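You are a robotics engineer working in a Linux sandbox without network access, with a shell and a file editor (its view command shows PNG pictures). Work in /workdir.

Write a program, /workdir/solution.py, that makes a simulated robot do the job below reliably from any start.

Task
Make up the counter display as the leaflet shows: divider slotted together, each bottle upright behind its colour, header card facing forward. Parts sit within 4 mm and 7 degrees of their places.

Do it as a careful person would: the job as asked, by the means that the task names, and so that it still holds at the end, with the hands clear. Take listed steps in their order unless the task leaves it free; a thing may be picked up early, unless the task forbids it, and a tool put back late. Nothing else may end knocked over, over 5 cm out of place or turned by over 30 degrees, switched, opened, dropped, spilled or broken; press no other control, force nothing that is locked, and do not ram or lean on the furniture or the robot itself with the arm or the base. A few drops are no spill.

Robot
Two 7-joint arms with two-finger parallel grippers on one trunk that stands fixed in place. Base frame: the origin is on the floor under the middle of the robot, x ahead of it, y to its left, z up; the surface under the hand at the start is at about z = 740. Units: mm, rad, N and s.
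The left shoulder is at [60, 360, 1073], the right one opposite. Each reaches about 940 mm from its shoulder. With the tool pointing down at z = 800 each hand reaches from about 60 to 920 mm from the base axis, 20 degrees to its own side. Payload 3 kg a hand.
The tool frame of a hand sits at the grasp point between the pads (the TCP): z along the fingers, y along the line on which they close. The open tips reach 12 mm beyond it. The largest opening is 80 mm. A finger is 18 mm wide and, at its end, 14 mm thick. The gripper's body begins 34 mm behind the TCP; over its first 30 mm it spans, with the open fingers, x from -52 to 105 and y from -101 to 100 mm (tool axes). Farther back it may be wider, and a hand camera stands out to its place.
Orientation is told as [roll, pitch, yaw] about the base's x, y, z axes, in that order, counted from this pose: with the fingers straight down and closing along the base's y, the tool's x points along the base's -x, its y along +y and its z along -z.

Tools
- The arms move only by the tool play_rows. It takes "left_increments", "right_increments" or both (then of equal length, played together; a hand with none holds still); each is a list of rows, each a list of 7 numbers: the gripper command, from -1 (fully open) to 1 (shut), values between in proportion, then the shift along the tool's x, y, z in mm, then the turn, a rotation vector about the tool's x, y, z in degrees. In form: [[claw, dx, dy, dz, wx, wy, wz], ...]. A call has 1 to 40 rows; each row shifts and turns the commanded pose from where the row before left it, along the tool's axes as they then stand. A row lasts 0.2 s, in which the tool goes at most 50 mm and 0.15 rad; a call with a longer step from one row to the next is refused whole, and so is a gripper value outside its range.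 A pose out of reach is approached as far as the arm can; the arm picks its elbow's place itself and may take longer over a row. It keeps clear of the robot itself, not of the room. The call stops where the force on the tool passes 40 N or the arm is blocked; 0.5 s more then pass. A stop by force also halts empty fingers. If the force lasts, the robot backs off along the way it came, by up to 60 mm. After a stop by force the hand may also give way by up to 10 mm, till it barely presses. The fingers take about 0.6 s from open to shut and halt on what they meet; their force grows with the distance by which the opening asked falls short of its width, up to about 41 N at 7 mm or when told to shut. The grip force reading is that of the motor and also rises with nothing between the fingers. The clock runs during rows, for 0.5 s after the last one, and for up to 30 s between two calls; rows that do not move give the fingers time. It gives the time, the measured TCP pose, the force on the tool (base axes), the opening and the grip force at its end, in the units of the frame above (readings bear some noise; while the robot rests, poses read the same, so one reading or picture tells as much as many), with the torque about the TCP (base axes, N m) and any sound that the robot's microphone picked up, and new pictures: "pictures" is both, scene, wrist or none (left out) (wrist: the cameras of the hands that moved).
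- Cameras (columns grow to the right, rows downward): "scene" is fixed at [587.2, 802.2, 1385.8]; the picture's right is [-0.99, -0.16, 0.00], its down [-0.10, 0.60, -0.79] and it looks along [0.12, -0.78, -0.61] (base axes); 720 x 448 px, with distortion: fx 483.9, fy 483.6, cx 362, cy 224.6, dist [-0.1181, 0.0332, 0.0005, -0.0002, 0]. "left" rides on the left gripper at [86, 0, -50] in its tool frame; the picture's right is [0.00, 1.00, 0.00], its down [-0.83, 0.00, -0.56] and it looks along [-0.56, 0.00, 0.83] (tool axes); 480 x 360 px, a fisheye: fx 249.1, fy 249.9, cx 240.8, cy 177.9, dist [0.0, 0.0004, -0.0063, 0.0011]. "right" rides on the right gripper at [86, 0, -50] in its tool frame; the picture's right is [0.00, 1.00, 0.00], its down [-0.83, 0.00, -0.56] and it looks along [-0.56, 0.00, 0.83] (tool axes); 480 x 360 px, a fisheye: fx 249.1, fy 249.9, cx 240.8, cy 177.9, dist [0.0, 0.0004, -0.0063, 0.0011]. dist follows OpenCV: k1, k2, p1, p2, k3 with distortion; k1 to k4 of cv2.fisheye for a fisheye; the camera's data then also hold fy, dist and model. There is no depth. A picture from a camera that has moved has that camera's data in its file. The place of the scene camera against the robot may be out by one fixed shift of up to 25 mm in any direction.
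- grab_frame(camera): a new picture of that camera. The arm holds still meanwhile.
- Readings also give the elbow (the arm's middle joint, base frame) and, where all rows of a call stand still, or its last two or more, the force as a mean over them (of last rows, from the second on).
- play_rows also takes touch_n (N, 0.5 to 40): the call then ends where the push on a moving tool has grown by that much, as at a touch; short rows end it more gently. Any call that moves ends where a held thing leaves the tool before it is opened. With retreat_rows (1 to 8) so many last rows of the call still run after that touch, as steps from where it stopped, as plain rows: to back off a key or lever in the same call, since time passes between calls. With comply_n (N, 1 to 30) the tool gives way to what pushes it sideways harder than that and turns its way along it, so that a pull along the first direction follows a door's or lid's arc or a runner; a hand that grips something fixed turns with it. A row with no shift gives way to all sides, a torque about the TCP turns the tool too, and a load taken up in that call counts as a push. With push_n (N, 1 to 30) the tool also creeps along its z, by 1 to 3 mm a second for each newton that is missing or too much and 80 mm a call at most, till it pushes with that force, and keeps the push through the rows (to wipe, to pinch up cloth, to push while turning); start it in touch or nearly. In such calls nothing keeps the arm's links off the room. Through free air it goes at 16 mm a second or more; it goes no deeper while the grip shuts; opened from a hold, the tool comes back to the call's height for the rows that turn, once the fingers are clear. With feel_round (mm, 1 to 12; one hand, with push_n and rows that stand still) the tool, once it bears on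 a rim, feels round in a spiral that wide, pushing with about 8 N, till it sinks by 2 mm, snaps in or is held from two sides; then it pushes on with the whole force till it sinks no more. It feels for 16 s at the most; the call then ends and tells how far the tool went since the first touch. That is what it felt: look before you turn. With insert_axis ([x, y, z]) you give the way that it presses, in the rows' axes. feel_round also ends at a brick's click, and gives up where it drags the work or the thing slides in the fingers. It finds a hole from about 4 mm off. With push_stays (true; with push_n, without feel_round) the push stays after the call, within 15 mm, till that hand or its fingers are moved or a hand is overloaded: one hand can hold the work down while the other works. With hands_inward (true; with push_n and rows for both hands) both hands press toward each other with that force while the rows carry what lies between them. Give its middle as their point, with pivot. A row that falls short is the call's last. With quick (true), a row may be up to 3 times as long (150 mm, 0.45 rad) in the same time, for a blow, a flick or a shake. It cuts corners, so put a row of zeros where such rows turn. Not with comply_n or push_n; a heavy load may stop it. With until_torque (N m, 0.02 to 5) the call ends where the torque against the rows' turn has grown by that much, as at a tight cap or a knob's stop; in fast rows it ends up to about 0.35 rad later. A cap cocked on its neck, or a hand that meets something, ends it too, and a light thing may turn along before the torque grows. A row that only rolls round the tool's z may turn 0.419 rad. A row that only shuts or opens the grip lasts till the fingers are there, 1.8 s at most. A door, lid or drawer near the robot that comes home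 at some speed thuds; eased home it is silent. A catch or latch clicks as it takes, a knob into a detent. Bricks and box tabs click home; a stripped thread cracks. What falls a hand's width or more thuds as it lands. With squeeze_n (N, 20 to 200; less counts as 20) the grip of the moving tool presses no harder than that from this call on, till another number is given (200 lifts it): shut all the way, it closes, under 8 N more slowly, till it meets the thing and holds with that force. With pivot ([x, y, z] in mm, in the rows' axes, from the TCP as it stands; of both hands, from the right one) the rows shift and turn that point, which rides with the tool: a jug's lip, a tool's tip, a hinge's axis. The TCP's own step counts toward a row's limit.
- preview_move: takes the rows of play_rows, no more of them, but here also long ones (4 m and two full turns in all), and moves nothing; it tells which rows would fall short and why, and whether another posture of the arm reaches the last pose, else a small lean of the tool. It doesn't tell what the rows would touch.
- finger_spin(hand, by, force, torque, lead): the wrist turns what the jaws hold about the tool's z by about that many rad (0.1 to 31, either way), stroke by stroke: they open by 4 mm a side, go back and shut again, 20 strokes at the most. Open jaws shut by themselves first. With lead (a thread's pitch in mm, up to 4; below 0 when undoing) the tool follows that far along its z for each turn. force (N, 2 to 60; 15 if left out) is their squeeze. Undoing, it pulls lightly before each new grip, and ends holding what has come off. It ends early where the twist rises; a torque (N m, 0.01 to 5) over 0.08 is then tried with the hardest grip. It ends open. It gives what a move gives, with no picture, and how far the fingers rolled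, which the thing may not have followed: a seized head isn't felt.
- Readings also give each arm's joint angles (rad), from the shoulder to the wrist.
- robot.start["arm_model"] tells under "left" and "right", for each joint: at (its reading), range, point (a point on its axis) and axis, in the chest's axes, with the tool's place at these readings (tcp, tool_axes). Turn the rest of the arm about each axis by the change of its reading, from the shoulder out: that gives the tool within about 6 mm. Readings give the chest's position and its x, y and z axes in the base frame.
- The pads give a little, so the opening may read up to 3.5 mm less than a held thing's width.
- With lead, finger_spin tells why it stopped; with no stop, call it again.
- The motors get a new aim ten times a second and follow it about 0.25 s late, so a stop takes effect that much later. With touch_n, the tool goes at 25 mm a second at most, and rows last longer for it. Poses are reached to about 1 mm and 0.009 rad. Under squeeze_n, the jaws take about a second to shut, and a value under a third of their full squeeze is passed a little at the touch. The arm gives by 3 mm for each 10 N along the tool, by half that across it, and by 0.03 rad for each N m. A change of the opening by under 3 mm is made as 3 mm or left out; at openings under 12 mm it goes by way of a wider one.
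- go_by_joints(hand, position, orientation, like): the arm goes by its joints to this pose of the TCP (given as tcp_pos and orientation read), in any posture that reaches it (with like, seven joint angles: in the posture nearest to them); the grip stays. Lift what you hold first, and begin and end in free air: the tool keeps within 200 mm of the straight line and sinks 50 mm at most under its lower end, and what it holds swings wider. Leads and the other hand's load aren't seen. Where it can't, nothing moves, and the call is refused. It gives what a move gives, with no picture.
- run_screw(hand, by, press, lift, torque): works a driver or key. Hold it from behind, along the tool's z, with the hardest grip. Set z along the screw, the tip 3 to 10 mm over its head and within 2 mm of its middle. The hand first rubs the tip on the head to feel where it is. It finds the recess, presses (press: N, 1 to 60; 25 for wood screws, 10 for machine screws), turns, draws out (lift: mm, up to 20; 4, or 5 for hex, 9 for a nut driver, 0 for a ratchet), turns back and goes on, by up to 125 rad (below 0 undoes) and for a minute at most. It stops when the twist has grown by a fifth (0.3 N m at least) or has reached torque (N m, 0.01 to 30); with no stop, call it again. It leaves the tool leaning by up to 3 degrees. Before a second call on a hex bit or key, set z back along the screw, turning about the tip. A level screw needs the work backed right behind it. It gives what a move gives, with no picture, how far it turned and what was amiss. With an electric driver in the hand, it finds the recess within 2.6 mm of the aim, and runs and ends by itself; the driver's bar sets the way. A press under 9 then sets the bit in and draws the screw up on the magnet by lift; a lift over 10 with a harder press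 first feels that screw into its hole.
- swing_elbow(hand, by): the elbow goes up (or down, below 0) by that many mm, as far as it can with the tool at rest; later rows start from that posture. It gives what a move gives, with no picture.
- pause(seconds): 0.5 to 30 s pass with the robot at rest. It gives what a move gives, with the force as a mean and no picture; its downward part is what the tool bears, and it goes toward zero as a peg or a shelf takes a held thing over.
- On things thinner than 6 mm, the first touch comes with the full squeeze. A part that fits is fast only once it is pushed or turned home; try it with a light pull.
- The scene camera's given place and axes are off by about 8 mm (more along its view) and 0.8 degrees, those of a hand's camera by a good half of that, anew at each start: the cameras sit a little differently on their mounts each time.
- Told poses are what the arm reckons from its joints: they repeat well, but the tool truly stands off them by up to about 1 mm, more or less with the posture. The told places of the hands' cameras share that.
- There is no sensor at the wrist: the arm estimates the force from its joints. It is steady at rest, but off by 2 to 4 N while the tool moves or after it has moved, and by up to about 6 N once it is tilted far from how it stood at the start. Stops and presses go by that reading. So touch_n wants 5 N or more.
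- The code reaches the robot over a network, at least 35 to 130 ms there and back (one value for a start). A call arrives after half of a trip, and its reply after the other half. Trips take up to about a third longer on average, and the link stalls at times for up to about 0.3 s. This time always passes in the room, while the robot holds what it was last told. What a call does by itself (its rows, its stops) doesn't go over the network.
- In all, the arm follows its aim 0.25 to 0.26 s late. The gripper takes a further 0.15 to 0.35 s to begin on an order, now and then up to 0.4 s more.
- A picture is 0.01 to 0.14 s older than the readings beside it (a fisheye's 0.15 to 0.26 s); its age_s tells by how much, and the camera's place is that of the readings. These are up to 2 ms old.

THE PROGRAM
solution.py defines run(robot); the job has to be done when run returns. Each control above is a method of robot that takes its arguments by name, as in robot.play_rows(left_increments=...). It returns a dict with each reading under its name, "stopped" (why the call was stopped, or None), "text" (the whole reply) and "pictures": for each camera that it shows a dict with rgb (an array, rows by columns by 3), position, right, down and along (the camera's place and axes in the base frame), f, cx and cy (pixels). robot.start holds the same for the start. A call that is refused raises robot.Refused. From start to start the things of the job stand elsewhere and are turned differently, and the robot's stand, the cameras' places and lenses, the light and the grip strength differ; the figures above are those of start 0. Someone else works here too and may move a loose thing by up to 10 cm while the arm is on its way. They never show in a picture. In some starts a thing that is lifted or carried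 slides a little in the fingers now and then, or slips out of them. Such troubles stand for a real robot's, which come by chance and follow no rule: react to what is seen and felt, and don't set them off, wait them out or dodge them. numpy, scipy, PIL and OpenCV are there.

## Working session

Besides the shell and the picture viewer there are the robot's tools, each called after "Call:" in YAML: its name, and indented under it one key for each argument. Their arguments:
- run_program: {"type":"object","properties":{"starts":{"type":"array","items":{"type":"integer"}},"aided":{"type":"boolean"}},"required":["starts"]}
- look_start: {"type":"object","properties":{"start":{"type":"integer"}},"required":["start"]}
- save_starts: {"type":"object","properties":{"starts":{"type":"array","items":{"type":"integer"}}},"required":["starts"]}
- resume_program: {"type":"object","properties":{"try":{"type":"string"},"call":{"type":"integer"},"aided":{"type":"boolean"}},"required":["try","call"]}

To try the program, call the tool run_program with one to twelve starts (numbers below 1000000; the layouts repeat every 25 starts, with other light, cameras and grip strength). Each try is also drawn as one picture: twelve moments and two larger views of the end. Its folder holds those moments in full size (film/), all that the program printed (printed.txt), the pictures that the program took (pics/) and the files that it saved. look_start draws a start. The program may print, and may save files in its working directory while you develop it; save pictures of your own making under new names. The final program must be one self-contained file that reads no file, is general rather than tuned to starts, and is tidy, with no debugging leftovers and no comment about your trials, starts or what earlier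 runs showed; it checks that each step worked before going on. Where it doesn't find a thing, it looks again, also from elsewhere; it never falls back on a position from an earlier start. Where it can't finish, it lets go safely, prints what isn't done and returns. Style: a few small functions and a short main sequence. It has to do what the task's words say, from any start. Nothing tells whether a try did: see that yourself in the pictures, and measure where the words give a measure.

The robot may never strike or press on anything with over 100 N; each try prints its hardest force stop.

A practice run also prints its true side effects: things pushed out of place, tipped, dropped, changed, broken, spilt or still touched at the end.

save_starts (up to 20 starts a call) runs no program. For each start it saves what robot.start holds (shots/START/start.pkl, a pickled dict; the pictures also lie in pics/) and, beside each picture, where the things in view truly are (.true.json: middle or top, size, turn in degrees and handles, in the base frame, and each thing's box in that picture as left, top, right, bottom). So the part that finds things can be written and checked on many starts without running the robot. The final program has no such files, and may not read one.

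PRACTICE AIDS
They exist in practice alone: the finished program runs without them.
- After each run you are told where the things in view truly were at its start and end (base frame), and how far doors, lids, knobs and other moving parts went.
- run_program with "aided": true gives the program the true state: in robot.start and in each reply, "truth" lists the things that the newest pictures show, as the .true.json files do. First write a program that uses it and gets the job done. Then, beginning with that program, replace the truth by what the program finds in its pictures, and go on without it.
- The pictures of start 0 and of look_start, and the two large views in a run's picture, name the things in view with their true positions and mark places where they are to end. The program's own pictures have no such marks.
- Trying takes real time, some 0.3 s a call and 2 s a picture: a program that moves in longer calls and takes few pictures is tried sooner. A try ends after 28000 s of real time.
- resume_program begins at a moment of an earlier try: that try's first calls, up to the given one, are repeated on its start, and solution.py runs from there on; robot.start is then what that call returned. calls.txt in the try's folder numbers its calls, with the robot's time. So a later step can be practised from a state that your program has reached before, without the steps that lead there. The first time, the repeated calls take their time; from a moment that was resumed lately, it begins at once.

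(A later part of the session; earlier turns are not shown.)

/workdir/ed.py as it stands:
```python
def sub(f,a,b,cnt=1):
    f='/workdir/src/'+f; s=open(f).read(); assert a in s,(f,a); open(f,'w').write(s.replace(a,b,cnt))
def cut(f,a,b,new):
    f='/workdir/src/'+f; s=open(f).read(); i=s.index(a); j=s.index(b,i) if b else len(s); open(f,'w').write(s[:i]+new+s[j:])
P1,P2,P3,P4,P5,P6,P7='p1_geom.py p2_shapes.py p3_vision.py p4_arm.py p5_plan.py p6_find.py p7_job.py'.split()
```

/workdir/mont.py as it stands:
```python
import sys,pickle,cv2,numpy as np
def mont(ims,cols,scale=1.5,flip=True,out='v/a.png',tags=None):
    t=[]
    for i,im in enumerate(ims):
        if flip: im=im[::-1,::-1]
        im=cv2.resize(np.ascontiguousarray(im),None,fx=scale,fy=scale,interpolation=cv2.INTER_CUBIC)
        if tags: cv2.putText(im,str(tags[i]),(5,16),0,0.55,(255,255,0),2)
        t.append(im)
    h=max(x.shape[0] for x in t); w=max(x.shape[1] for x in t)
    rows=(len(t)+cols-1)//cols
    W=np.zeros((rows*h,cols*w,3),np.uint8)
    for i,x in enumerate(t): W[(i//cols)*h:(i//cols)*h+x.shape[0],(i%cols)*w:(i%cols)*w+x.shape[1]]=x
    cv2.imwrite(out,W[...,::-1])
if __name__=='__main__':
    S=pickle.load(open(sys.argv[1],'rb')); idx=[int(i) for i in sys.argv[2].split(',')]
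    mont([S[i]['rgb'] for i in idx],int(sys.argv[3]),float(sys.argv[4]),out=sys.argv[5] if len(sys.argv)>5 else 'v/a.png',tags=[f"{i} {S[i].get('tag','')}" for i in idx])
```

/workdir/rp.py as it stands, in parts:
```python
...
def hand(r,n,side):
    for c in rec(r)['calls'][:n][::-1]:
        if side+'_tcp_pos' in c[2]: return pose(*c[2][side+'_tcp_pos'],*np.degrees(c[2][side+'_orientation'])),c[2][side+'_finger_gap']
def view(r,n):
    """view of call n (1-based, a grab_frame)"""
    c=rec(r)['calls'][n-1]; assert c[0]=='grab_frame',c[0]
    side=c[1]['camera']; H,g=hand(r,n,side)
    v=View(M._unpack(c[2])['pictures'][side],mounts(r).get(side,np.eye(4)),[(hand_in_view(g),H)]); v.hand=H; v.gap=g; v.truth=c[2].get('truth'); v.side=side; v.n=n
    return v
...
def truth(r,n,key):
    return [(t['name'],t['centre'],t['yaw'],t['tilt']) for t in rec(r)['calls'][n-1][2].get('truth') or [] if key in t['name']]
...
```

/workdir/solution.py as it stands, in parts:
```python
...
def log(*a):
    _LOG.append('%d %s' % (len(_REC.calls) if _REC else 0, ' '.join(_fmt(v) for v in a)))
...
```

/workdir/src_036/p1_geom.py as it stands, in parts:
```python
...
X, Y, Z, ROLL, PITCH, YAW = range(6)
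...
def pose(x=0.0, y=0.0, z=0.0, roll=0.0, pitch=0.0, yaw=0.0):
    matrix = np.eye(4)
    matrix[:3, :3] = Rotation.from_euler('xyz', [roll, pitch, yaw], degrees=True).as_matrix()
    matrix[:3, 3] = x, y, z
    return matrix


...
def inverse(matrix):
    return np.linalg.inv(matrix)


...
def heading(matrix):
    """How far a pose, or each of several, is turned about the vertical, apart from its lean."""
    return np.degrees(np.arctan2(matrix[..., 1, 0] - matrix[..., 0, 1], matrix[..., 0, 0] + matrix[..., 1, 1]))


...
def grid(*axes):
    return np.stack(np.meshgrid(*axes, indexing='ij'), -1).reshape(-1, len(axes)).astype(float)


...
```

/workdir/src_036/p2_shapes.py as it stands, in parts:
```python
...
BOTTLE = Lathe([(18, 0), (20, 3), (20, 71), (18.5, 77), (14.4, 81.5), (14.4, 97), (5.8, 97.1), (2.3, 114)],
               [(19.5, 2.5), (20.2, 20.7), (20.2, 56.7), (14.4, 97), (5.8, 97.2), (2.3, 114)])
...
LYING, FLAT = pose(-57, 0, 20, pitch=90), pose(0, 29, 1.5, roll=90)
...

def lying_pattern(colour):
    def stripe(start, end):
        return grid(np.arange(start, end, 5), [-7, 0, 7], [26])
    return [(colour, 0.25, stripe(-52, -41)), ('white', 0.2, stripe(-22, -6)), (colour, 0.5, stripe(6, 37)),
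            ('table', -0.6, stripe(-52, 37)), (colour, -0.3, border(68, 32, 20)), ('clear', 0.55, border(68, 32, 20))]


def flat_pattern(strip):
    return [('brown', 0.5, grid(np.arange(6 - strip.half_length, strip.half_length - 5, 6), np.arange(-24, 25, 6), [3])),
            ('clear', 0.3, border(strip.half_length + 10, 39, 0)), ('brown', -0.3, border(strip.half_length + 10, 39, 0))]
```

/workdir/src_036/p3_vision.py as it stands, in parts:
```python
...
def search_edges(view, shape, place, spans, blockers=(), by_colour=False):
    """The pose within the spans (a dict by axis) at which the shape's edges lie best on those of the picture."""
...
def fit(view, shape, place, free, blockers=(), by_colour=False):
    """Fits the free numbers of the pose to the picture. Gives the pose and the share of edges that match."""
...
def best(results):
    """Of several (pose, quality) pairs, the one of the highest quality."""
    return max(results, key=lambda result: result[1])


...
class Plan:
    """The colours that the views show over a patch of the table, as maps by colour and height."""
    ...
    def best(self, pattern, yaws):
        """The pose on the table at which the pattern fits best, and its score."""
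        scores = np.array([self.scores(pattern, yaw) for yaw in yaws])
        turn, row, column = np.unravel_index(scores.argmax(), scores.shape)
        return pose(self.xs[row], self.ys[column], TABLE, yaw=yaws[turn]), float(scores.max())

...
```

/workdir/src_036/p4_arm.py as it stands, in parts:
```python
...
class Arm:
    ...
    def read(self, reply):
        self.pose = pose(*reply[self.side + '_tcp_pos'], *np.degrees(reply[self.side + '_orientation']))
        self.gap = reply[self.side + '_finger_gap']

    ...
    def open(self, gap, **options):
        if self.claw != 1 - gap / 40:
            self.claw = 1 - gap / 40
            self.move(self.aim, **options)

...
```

View /workdir/v/a.png

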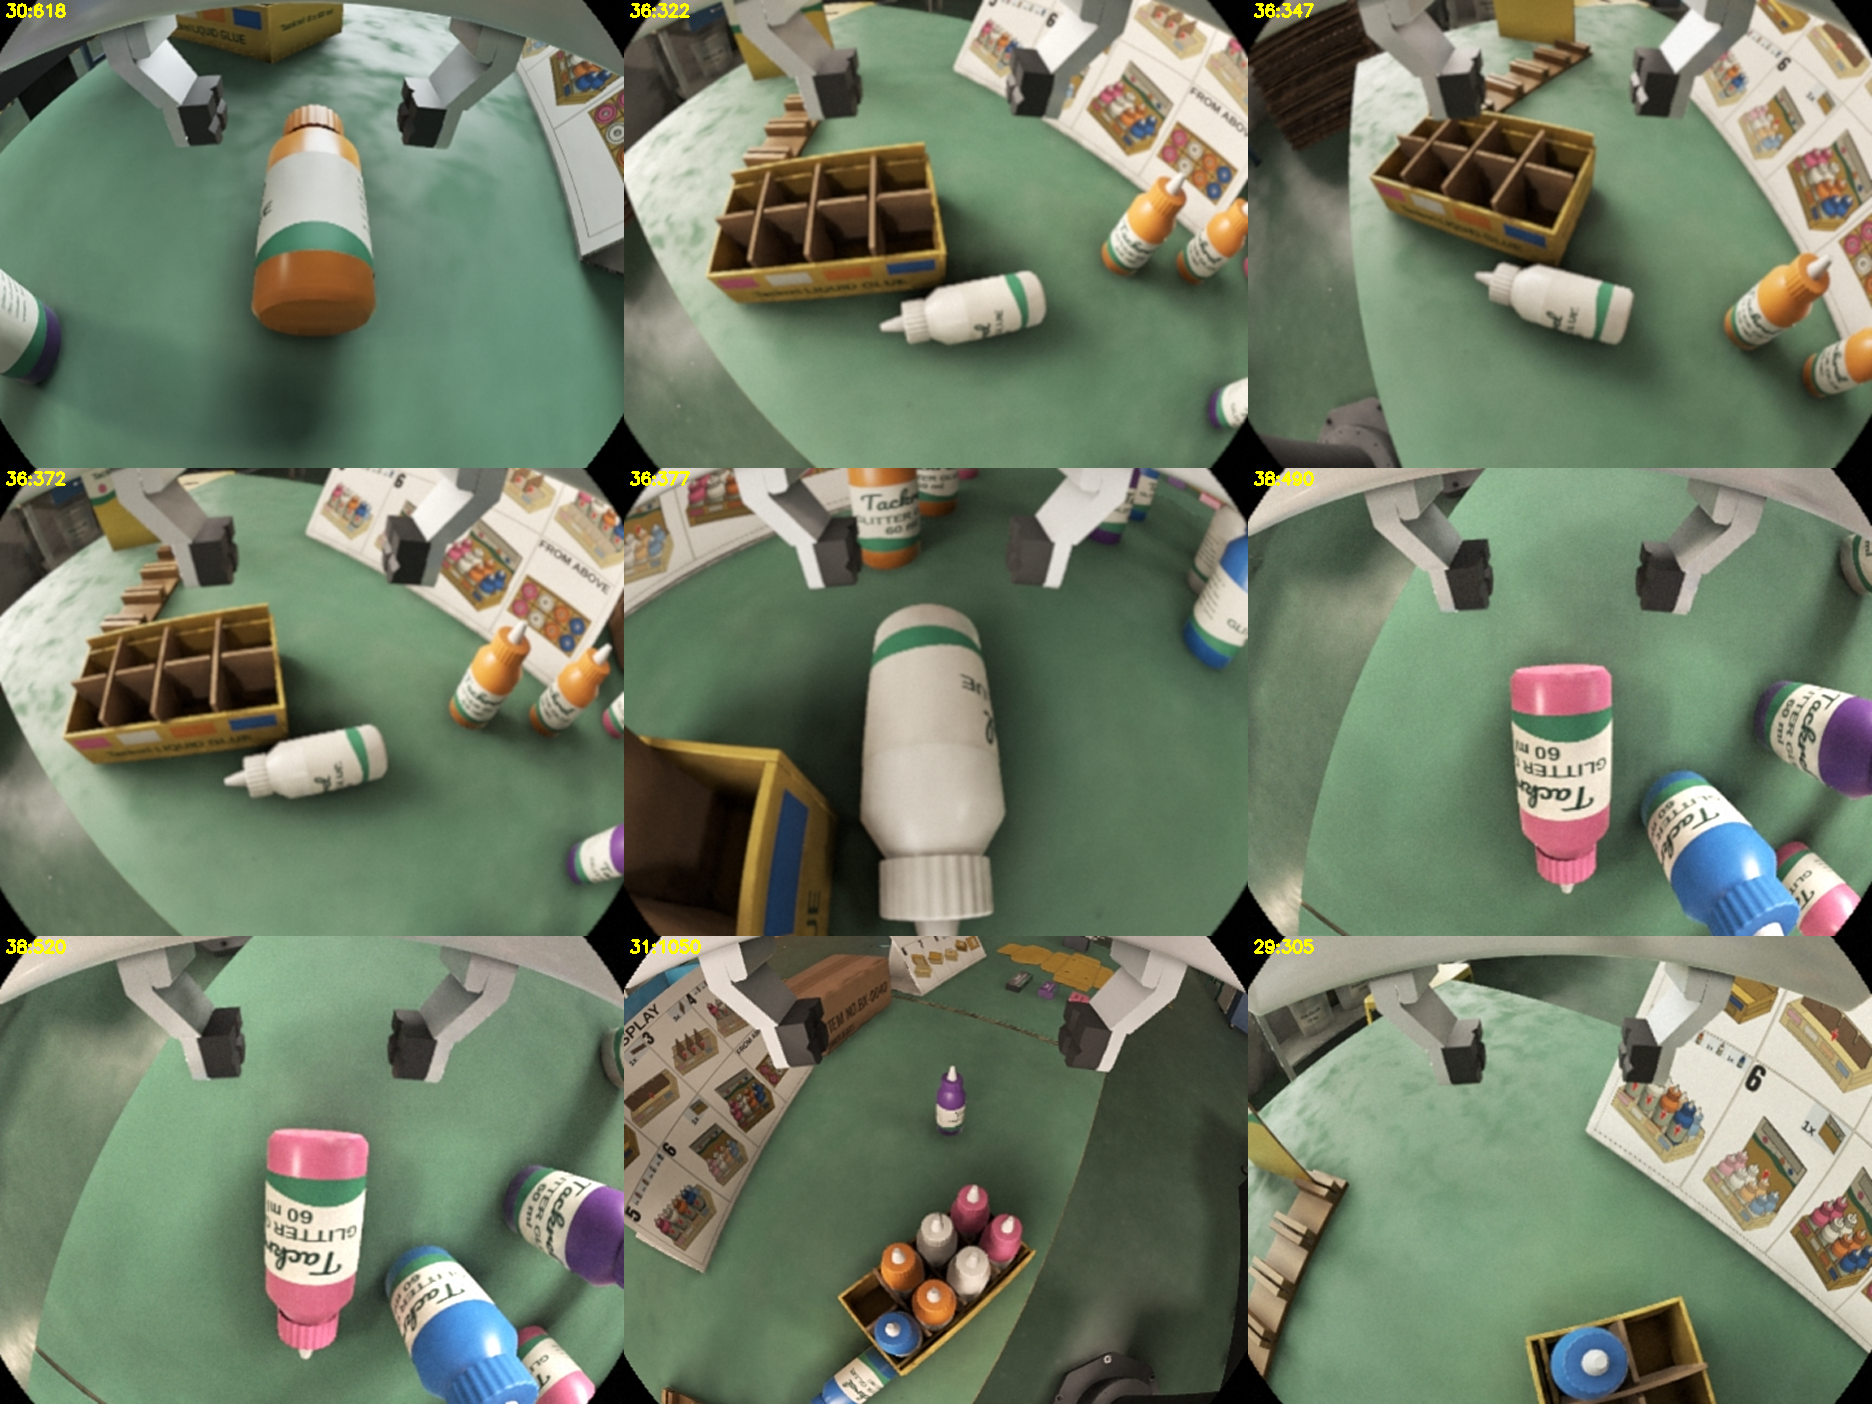

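```bash
cd /workdir && python - <<'E'
from ed import *
cut(P2,"def lying_pattern","def flat_pattern",'''def lying_pattern(colour):
    def stripe(start, end):
        return grid(np.arange(start, end, 5), [-7, 0, 7], [26])

    def sides(margin):
        heights = np.r_[3, 9, 15, np.arange(33, 115 if margin > 0 else 97, 4)]
        radii = np.interp(heights, *BOTTLE.profile.T[::-1]) + margin
        return np.c_[np.tile(heights - 57, 2), np.r_[radii, -radii], np.full(2 * len(heights), 20)]

    around = np.r_[sides(7), grid([-67], np.arange(-16, 17, 4), [20])]
    return [(colour, 0.25, stripe(-52, -41)), ('white', 0.2, stripe(-22, -6)), (colour, 0.5, stripe(6, 37)),
            ('table', -0.6, sides(-4)), (colour, -0.3, around), ('clear', 0.55, around)]


''')
E
cat > t37.py <<'E'
from rp import *
import time
# close looks at lying bottles
for d in sorted(glob.glob('runs/040*')+glob.glob('runs/02[3-5]*')):
    r=d.split('/')[1]; L=open(d+'/log.txt').read().split('\n'); done=set()
    for l in L:
        if '   bottle ' not in l: continue
        n=int(l.split()[0]); col=l.split()[2]
        if n in done: continue
        done.add(n)
        try: T=[t for t in truth(r,n,col+' display') if t[3]>60 and t[1][2]<770 and t[1][2]>700]
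        except Exception: continue
        if not T: continue
        v=view(r,n); t=T[0]
        if not 920<v.hand[2,3]<940 or np.hypot(*(v.hand[:2,3]-t[1][:2]))>90: continue
        x,y=v.hand[:2,3]; t0=time.time()
        p,s=Plan([v],(x-130,y-130),(x+130,y+130),2).best(lying_pattern(col),np.arange(0,360,4))
        pl=p@LYING
        f,q=fit(v,BOTTLE,search_edges(v,BOTTLE,pl,{Y:3,Z:4,ROLL:3}),(Y,Z,ROLL))
        m=(f@pose(z=57))[:2,3]; yaw=np.degrees(np.arctan2(f[1,2],f[0,2]))
        rot=inverse(p)[:2,:2]
        print(r,n,col,'score %.2f'%s,'plan err',np.round(rot@(p[:2,3]-t[1][:2]),1),'yaw %.0f'%heading(p),'fit err',np.round(rot@(m-t[1][:2]),1),'yaw %.0f q %.2f'%(yaw,q),'true yaw',t[2],'%.1fs'%(time.time()-t0))
E
python t37.py
```

```text
025_start12 339 white score 1.47 plan err [-0.3  2.3] yaw 28 fit err [-0.3  1.1] yaw 28 q 0.66 true yaw -60.0 0.7s
040_start30 384 white score 1.45 plan err [-6.3 -1.4] yaw -88 fit err [-1.8 -0.9] yaw -86 q 0.73 true yaw 4.0 0.7s
040_start30 403 white score 1.41 plan err [-7.1  1.3] yaw 144 fit err [-4.2  0.1] yaw 143 q 0.40 true yaw -127.0 0.7s
040_start30 612 orange score 1.39 plan err [-3.2  1.2] yaw 108 fit err [0.9 1. ] yaw 110 q 0.69 true yaw -159.0 0.7s
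040_start30 643 orange score 1.34 plan err [-2.1  1.2] yaw 108 fit err [1.2 1.2] yaw 110 q 0.63 true yaw -159.0 0.7s
040_start30 656 orange score 1.36 plan err [-2.3  1.8] yaw 108 fit err [1.2 0.9] yaw 110 q 0.73 true yaw -159.0 0.7s
040_start30 669 orange score 1.40 plan err [-1.6  1.3] yaw 108 fit err [1.3 1.1] yaw 110 q 0.66 true yaw -159.0 0.6s
040_start30 683 orange score 1.34 plan err [-2.4  2.1] yaw 108 fit err [1.  1.1] yaw 110 q 0.65 true yaw -159.0 0.7s
040_start31 439 blue score 0.80 plan err [5.8 2. ] yaw 60 fit err [6.9 2.5] yaw 58 q 0.36 true yaw -15.0 0.7s
040_start31 598 white score 1.32 plan err [-9.4 -1.6] yaw -140 fit err [-6.  -1.2] yaw -135 q 0.38 true yaw -43.0 0.7s
040_start31 617 white score 1.40 plan err [-8.5 -0. ] yaw 144 fit err [-5.4 -0.1] yaw 144 q 0.46 true yaw -126.0 0.7s
040_start31 889 orange score 1.41 plan err [-5.9  0. ] yaw -88 fit err [-1.4 -0.1] yaw -88 q 0.81 true yaw 2.0 0.7s
040_start31 907 orange score 1.36 plan err [-7.7 -3. ] yaw 136 fit err [-4.8 -0.5] yaw 134 q 0.41 true yaw -138.0 0.7s
040_start36 322 white score 1.36 plan err [-7.  -0.1] yaw 136 fit err [-6.8 -1. ] yaw 135 q 0.35 true yaw -133.0 0.7s
040_start36 347 white score 1.33 plan err [-3.8 -0.2] yaw 140 fit err [ 0.7 -0.4] yaw 138 q 0.35 true yaw -133.0 0.8s
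040_start36 372 white score 1.34 plan err [-5.8  0.1] yaw 136 fit err [-2.   1.6] yaw 137 q 0.45 true yaw -133.0 0.7s
040_start36 402 white score 1.36 plan err [-5.5 -0.3] yaw 140 fit err [-2.   0.3] yaw 137 q 0.32 true yaw -133.0 0.7s
040_start36 427 white score 1.32 plan err [-6. -1.] yaw 136 fit err [-6.5 -0.6] yaw 135 q 0.38 true yaw -133.0 0.7s
040_start38 370 white score 1.19 plan err [4.8 1.4] yaw -72 fit err [ 0.3 -0.6] yaw -71 q 0.62 true yaw -161.0 0.7s
040_start38 389 white score 1.41 plan err [-9.4 -0.4] yaw 148 fit err [-5.7  1.7] yaw 146 q 0.40 true yaw 56.0 0.7s
040_start38 485 pink score 1.45 plan err [0.8 0.5] yaw -52 fit err [-0.9 -0.5] yaw -56 q 0.69 true yaw -145.0 0.7s
040_start38 515 pink score 1.42 plan err [-2.6  0.1] yaw -56 fit err [-0.5 -0.8] yaw -55 q 0.67 true yaw -145.0 0.7s
040_start38 530 pink score 1.40 plan err [-2.1 -0.8] yaw -52 fit err [-0.2 -0.6] yaw -56 q 0.64 true yaw -146.0 0.7s
040_start38 560 pink score 1.44 plan err [-0.8  1.4] yaw -56 fit err [-0.2 -0.2] yaw -56 q 0.67 true yaw -146.0 0.7s
```

```bash
cd /workdir; ls; wc -l src/*.py; cat build.py; cat src/p1_geom.py
```

```text
ba0.py
bots.pkl
build.py
cal10.pkl
cal4.npy
cards.pkl
core.py
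dev.py
e1.py
e2.py
e3.py
e4.py
ed.py
ex1.py
ex2.py
ex3.py
ex4.py
ex5.py
ex6.py
f1.py
f2.py
fallen.pkl
harness.txt
lg
lib0.py
lib1.py
mk.py
mk2.py
mk3.py
mk4.py
mk5.py
mont.py
o0.txt
o1.txt
pics
rect.py
replay.py
rp.py
runs
shots
solution.py
src
src_020
src_025
src_026
src_031
src_036
st7.pkl
st_022_start7_680.pkl
st_031_start21_227.pkl
st_031_start9_211.pkl
stands.pkl
start0
state.py
summ.py
sv
sv.py
t1.py
t10.py
t11.py
t12.py
t13.py
t14.py
t15.py
t16.py
t17.py
t18.py
t19.py
t2.py
t20.py
t21.py
t22.py
t23.py
t24.py
t25.py
t26.py
t27.py
t3.py
t30.py
t31.py
t32.py
t33.py
t34.py
t35.py
t36.py
t37.py
t38.py
t4.py
t5.py
t6.py
t7.py
t8.py
t9.py
t_a.py
t_b.py
t_c.py
tr.py
v
x1.txt
x2.txt
x3.txt
x4.txt
x5.txt
xc.txt
xd.txt
xs.txt
  153 src/p1_geom.py
   94 src/p2_shapes.py
  240 src/p3_vision.py
  184 src/p4_arm.py
  246 src/p5_plan.py
  267 src/p6_find.py
  543 src/p7_job.py
 1727 total
import sys,glob,os
src=''.join(open(f).read() for f in sorted(glob.glob('/workdir/src/p*.py')))
rp=(f'/workdir/runs/{sys.argv[1]}/rec.pkl',int(sys.argv[2])) if len(sys.argv)>2 else None
extra=open(os.environ['X']).read() if 'X' in os.environ else ''
open('/workdir/solution.py','w').write(src+open('/workdir/harness.txt').read()+f'_REPLAY = {rp!r}\n'+extra)
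compile(open('/workdir/solution.py').read(),'s','exec')
"""Makes up the counter display: divider, bottles behind their colours, header card.

Lengths are in mm and angles in degrees. Poses are 4 x 4 matrices. A hand's frame sits at its TCP
with z up along the wrist, y along the closing line and the camera on its -x side. A thing's frame
sits at the middle of its underside, with x along its length and its front toward -y.
"""
import contextlib
import itertools

import cv2
import numpy as np
from scipy.ndimage import maximum_filter1d, minimum_filter1d, uniform_filter1d
from scipy.optimize import least_squares
from scipy.spatial import KDTree
from scipy.spatial.transform import Rotation

TABLE = 740.0
X, Y, Z, ROLL, PITCH, YAW = range(6)
ON_TABLE = (X, Y, YAW)


# ---------------------------------------------------------------- geometry

def pose(x=0.0, y=0.0, z=0.0, roll=0.0, pitch=0.0, yaw=0.0):
    matrix = np.eye(4)
    matrix[:3, :3] = Rotation.from_euler('xyz', [roll, pitch, yaw], degrees=True).as_matrix()
    matrix[:3, 3] = x, y, z
    return matrix


def numbers(matrix):
    """The arguments of pose() that give this matrix."""
    return np.r_[matrix[:3, 3], Rotation.from_matrix(matrix[:3, :3]).as_euler('xyz', degrees=True)]


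def inverse(matrix):
    return np.linalg.inv(matrix)


def apply(matrix, points):
    return np.asarray(points, float) @ matrix[:3, :3].T + matrix[:3, 3]


def wrap(angle):
    return (angle + 180) % 360 - 180


def heading(matrix):
    """How far a pose, or each of several, is turned about the vertical, apart from its lean."""
    return np.degrees(np.arctan2(matrix[..., 1, 0] - matrix[..., 0, 1], matrix[..., 0, 0] + matrix[..., 1, 1]))


def is_upright(matrix):
    return matrix[2, 2] > 0.998


def apart(first, second):
    return np.linalg.norm((first - second)[:3, 3])


def at_height(matrix, height):
    return pose(z=height - matrix[2, 3]) @ matrix


def grid(*axes):
    return np.stack(np.meshgrid(*axes, indexing='ij'), -1).reshape(-1, len(axes)).astype(float)


def ring(radius, height, count=12):
    angles = np.arange(count) * 2 * np.pi / count
    return np.c_[radius * np.cos(angles), radius * np.sin(angles), np.full(count, height)]


class Blocks:
    """A rigid shape made of blocks, each given as (x0, x1, y0, y1, z0, z1)."""

    def __init__(self, *blocks):
        limits = np.array(blocks, float).reshape(-1, 3, 2)
        self.low, self.high = limits.min(2), limits.max(2)
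        self.points, self.tangents = self._edges()
        self.half_length = self.high[:, 0].max()

    def _edges(self, spacing=2.5):
        points, tangents = [], []
        for low, high, axis in ((*block, axis) for block in zip(self.low, self.high) for axis in range(3)):
            count = max(int((high[axis] - low[axis]) / spacing), 3)
            along = low[axis] + (np.arange(count) + 0.5) * (high[axis] - low[axis]) / count
            across = [k for k in range(3) if k != axis]
            nudges = np.insert(grid([-0.1, 0.1], [-0.1, 0.1]), axis, 0, 1)
            for corner in grid(*zip(low[across], high[across])):
                line = np.insert(np.tile(corner, (count, 1)), axis, along, 1)
                is_crease = sum(self.depth(line + nudge) > 0 for nudge in nudges) % 2 == 1
                points.append(line[is_crease])
                tangents.append(np.tile(np.eye(3)[axis], (is_crease.sum(), 1)))
        return np.concatenate(points), np.concatenate(tangents)

    def depth(self, points):
        """How far each point lies inside the shape (below 0: outside)."""
        return np.minimum(points[..., None, :] - self.low, self.high - points[..., None, :]).min(-1).max(-1)

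    def hides(self, eye, points, margin=-0.1):
        rays = (points - eye)[:, None, :] + 1e-9
        first, second = (self.low - margin - eye) / rays, (self.high + margin - eye) / rays
        enter, leave = np.minimum(first, second).max(2), np.maximum(first, second).min(2)
        return ((enter < leave) & (enter < 1) & (leave > 0)).any(1)

    def outline(self, eye):
        seen = ~self.hides(eye, self.points)
        return self.points[seen], self.tangents[seen]


class Lathe:
    """A round shape given by its profile of (radius, height) and the circles that show on it."""

    def __init__(self, profile, circles):
        self.profile = np.array(profile, float)
        self.circles = circles
        self.points = np.concatenate([ring(radius, height, 8) for radius, height in self.profile])

    def hides(self, eye, points, margin=-0.3):
        heights = np.arange(0.5, self.profile[-1, 1], 1.5)
        radii = np.interp(heights, self.profile[:, 1], self.profile[:, 0]) + margin
        rays = points - eye
        share = (heights - eye[2]) / (rays[:, 2:] + 1e-9)
        off_axis = np.hypot(eye[0] + share * rays[:, :1], eye[1] + share * rays[:, 1:2])
        return ((off_axis < radii) & (share > 0) & (share < 1)).any(1)

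    def outline(self, eye):
        points, tangents = [], []
        bearing, distance = np.arctan2(eye[1], eye[0]), np.hypot(eye[0], eye[1])
        for (r0, z0), (r1, z1) in zip(self.profile, self.profile[1:]):
            share = np.arange(1, z1 - z0 - 0.5, 1.5)[:, None] / max(z1 - z0, 1)
            cosine = (r0 + (r1 - r0) / max(z1 - z0, 1) * (eye[2] - z0)) / distance
            for side in (-1, 1) if abs(cosine) < 1 else ():
                angle = bearing + side * np.arccos(cosine)
                foot, top = (np.array([r * np.cos(angle), r * np.sin(angle), z]) for r, z in ((r0, z0), (r1, z1)))
                points.append(foot + share * (top - foot))
                tangents.append(np.tile((top - foot) / np.linalg.norm(top - foot), (len(share), 1)))
        for index, (radius, height) in enumerate(self.profile[:-1]):
            circle = ring(radius, height, int(4 * radius))
            outward, above = circle[:, :2] @ eye[:2] / radius - radius, eye[2] - height
            (r0, z0), (r1, z1) = self.profile[index - 1] if index else (0, 0), self.profile[index + 1]
            is_rim = ((height - z0) * outward > (radius - r0) * above) != ((z1 - height) * outward > (r1 - radius) * above)
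            points.append(circle[is_rim & (height > 70)])
            tangents.append(np.cross([0, 0, 1 / radius], points[-1]))
        for radius, height in self.circles:
            points.append(ring(radius, height, int(4 * radius)))
            tangents.append(np.cross([0, 0, 1 / radius], points[-1]))
        points, tangents = np.concatenate(points), np.concatenate(tangents)
        seen = ~self.hides(eye, points)
        return points[seen], tangents[seen]
```

```bash
cd /workdir; ls src; cat src/p2*.py
```

```text
p1_geom.py
p2_shapes.py
p3_vision.py
p4_arm.py
p5_plan.py
p6_find.py
p7_job.py
# ---------------------------------------------------------------- the things and the hand

BOX = Blocks((-92.5, 92.5, -50.5, 50.5, 0, 4), (-92.5, 92.5, -50.5, -47.5, 0, 50), (-92.5, 92.5, 40.5, 43.5, 0, 50),
             (-92.5, -89.5, -50.5, 50.5, 0, 50), (89.5, 92.5, -50.5, 50.5, 0, 50), (-89.5, 89.5, 47.5, 50.5, 0, 62))
FLOOR, RIM, MIDLINE, PITCH_OF_CELLS, POCKET = 4.0, 50.0, -3.5, 45.3, 45.5
COLUMNS = PITCH_OF_CELLS * np.array([-1.5, -0.5, 0.5, 1.5])
ROWS = MIDLINE + 22.75, MIDLINE - 22.75

SLOTS = -110, -55, 0, 55, 110
STAND = Blocks((-30, 30, -130, 130, 0, 8),
               *((-30, 30, y + side * 1.8, y + side * 9.5, 8, 24) for y in SLOTS for side in (-1, 1)))
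SHORT = Blocks((-43, 43, -1.5, 1.5, 29, 58), (-43, -2, -1.5, 1.5, 0, 58), (2, 43, -1.5, 1.5, 0, 58))
LONG = Blocks((-88.5, 88.5, -1.5, 1.5, 0, 29),
              *((x0, x1, -1.5, 1.5, 0, 58) for x0, x1 in ((-88.5, -47.3), (-43.3, -2), (2, 43.3), (47.3, 88.5))))
HEADER = Blocks((-88.5, 88.5, -1.5, 1.5, 0, 170))
BOTTLE = Lathe([(18, 0), (20, 3), (20, 71), (18.5, 77), (14.4, 81.5), (14.4, 97), (5.8, 97.1), (2.3, 114)],
               [(19.5, 2.5), (20.2, 20.7), (20.2, 56.7), (14.4, 97), (5.8, 97.2), (2.3, 114)])
COLOURS = 'pink', 'white', 'orange', 'blue'
BOTTLE_COLOURS = *COLOURS, 'purple'

# Where each part stands in the stand, where it belongs in the box, and where the hand holds it.
# Cards are held deep between the fingers, so that they aren't lost if they slide.
CARDS = {'short strip 1': SHORT, 'short strip 2': SHORT, 'short strip 3': SHORT, 'long strip': LONG, 'header': HEADER}
PLACES = {'long strip': pose(0, MIDLINE, FLOOR), 'header': pose(0, POCKET, FLOOR),
          'short strip 1': pose(0, MIDLINE, FLOOR, yaw=90),
          'short strip 2': pose(-PITCH_OF_CELLS, MIDLINE, FLOOR, yaw=90),
          'short strip 3': pose(PITCH_OF_CELLS, MIDLINE, FLOOR, yaw=90)}
GRIPS = {SHORT: pose(21, 0, 32), LONG: pose(56, 0, 32), HEADER: pose(-40, 0, 143), BOTTLE: pose(0, 0, 93.5)}

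# A bottle on its side and a strip laid flat, in a frame on the table under their middle.
LYING, FLAT = pose(-57, 0, 20, pitch=90), pose(0, 29, 1.5, roll=90)

# The header stands too close behind the long strip for the hand. Slid aside, it rests with one corner on the table.
HEADER_ASIDE = pose(-30, SLOTS[4], 8, pitch=-3.3) @ pose(-50)

# The room that a hand needs on its way down, and the room that the box needs while it is slid.
HAND_ROOM = Blocks((-32, 32, -112, 112, 31, 400), (-44, 44, -112, 112, 42, 400), (0, 63, -34, 34, 42, 400),
                   (-116, 0, -31, 31, 30, 400), (-19, 19, -48, 48, -14, 400))
BOX_ROOM = Blocks((-104, 104, -62, 62, -200, 400))

# The room that a load needs on its way, also if it slides between the fingers and a card swings down.
LOAD_ROOMS = {SHORT: Blocks((-75, 75, -18, 18, -62, 70)), LONG: Blocks((-115, 125, -18, 18, -136, 70)),
              HEADER: Blocks((-175, 130, -18, 18, -69, 180)), BOTTLE: Blocks((-44, 44, -34, 34, -20, 120))}


def hand_in_view(gap):
    """What a hand's own camera sees of it at this opening: the palm and the fingers."""
    half = gap / 2
    fingers = [(-width, width, side * half, side * (half + thick), low, high) for side in (-1, 1)
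               for width, thick, low, high in ((10, 16, -12, 8), (11, 22, 8, 16), (12, 30, 16, 34))]
    return Blocks((-20, 20, -101, 101, 34, 105), *fingers)


def border(half_length, half_width, height):
    return np.r_[grid(np.arange(-half_length, half_length + 1, 8), [-half_width, half_width], [height]),
                 grid([-half_length, half_length], np.arange(-half_width, half_width + 1, 8), [height])]


# Colour patterns: (colour, weight, points at one height). The box's yellow counts as orange. A point is 'clear'
# if any view shows the table through it.
BOX_PATTERN = [*(('orange', 0.5, grid(np.arange(-84, 85, 8), np.arange(-42, 43, 7), [z])) for z in (5, 45)),
               *(('orange', -0.5, border(104, 62, z)) for z in (5, 45))]
STAND_PATTERN = [('brown', 0.25, grid(np.arange(-24, 25, 8), np.arange(-124, 101, 8), [5])),
                 ('clear', 0.25, border(46, 146, 0)), ('brown', -0.15, border(42, 142, 5)),
                 ('brown', 0.1, grid(np.arange(-36, 37, 8), SLOTS[:3], [55])),
                 ('brown', 0.08, grid(np.arange(-80, 81, 8), SLOTS[3:4], [55])),
                 ('orange', 0.15, grid(np.arange(-80, 81, 8), SLOTS[4:], [75])),
                 ('white', 0.08, grid(np.arange(-80, 81, 8), SLOTS[4:], [160]))]


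def standing_pattern(colour):
    return [(colour, 0.5, ring(13, 66)), (colour, 0.4, ring(9, 88)), ('white', 0.1, ring(2, 104)),
            ('table', -0.5, ring(10, 6)), ('clear', -0.3, ring(7, 76)), (colour, -0.3, ring(30, 66, 24)),
            ('clear', 0.2, ring(32, 0, 24)), ('clear', 0.4, ring(30, 66, 24))]


def lying_pattern(colour):
    def stripe(start, end):
        return grid(np.arange(start, end, 5), [-7, 0, 7], [26])

    def sides(margin):
        heights = np.r_[3, 9, 15, np.arange(33, 115 if margin > 0 else 97, 4)]
        radii = np.interp(heights, *BOTTLE.profile.T[::-1]) + margin
        return np.c_[np.tile(heights - 57, 2), np.r_[radii, -radii], np.full(2 * len(heights), 20)]

    around = np.r_[sides(7), grid([-67], np.arange(-16, 17, 4), [20])]
    return [(colour, 0.25, stripe(-52, -41)), ('white', 0.2, stripe(-22, -6)), (colour, 0.5, stripe(6, 37)),
            ('table', -0.6, sides(-4)), (colour, -0.3, around), ('clear', 0.55, around)]


def flat_pattern(strip):
    return [('brown', 0.5, grid(np.arange(6 - strip.half_length, strip.half_length - 5, 6), np.arange(-24, 25, 6), [3])),
            ('clear', 0.3, border(strip.half_length + 10, 39, 0)), ('brown', -0.3, border(strip.half_length + 10, 39, 0))]
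```

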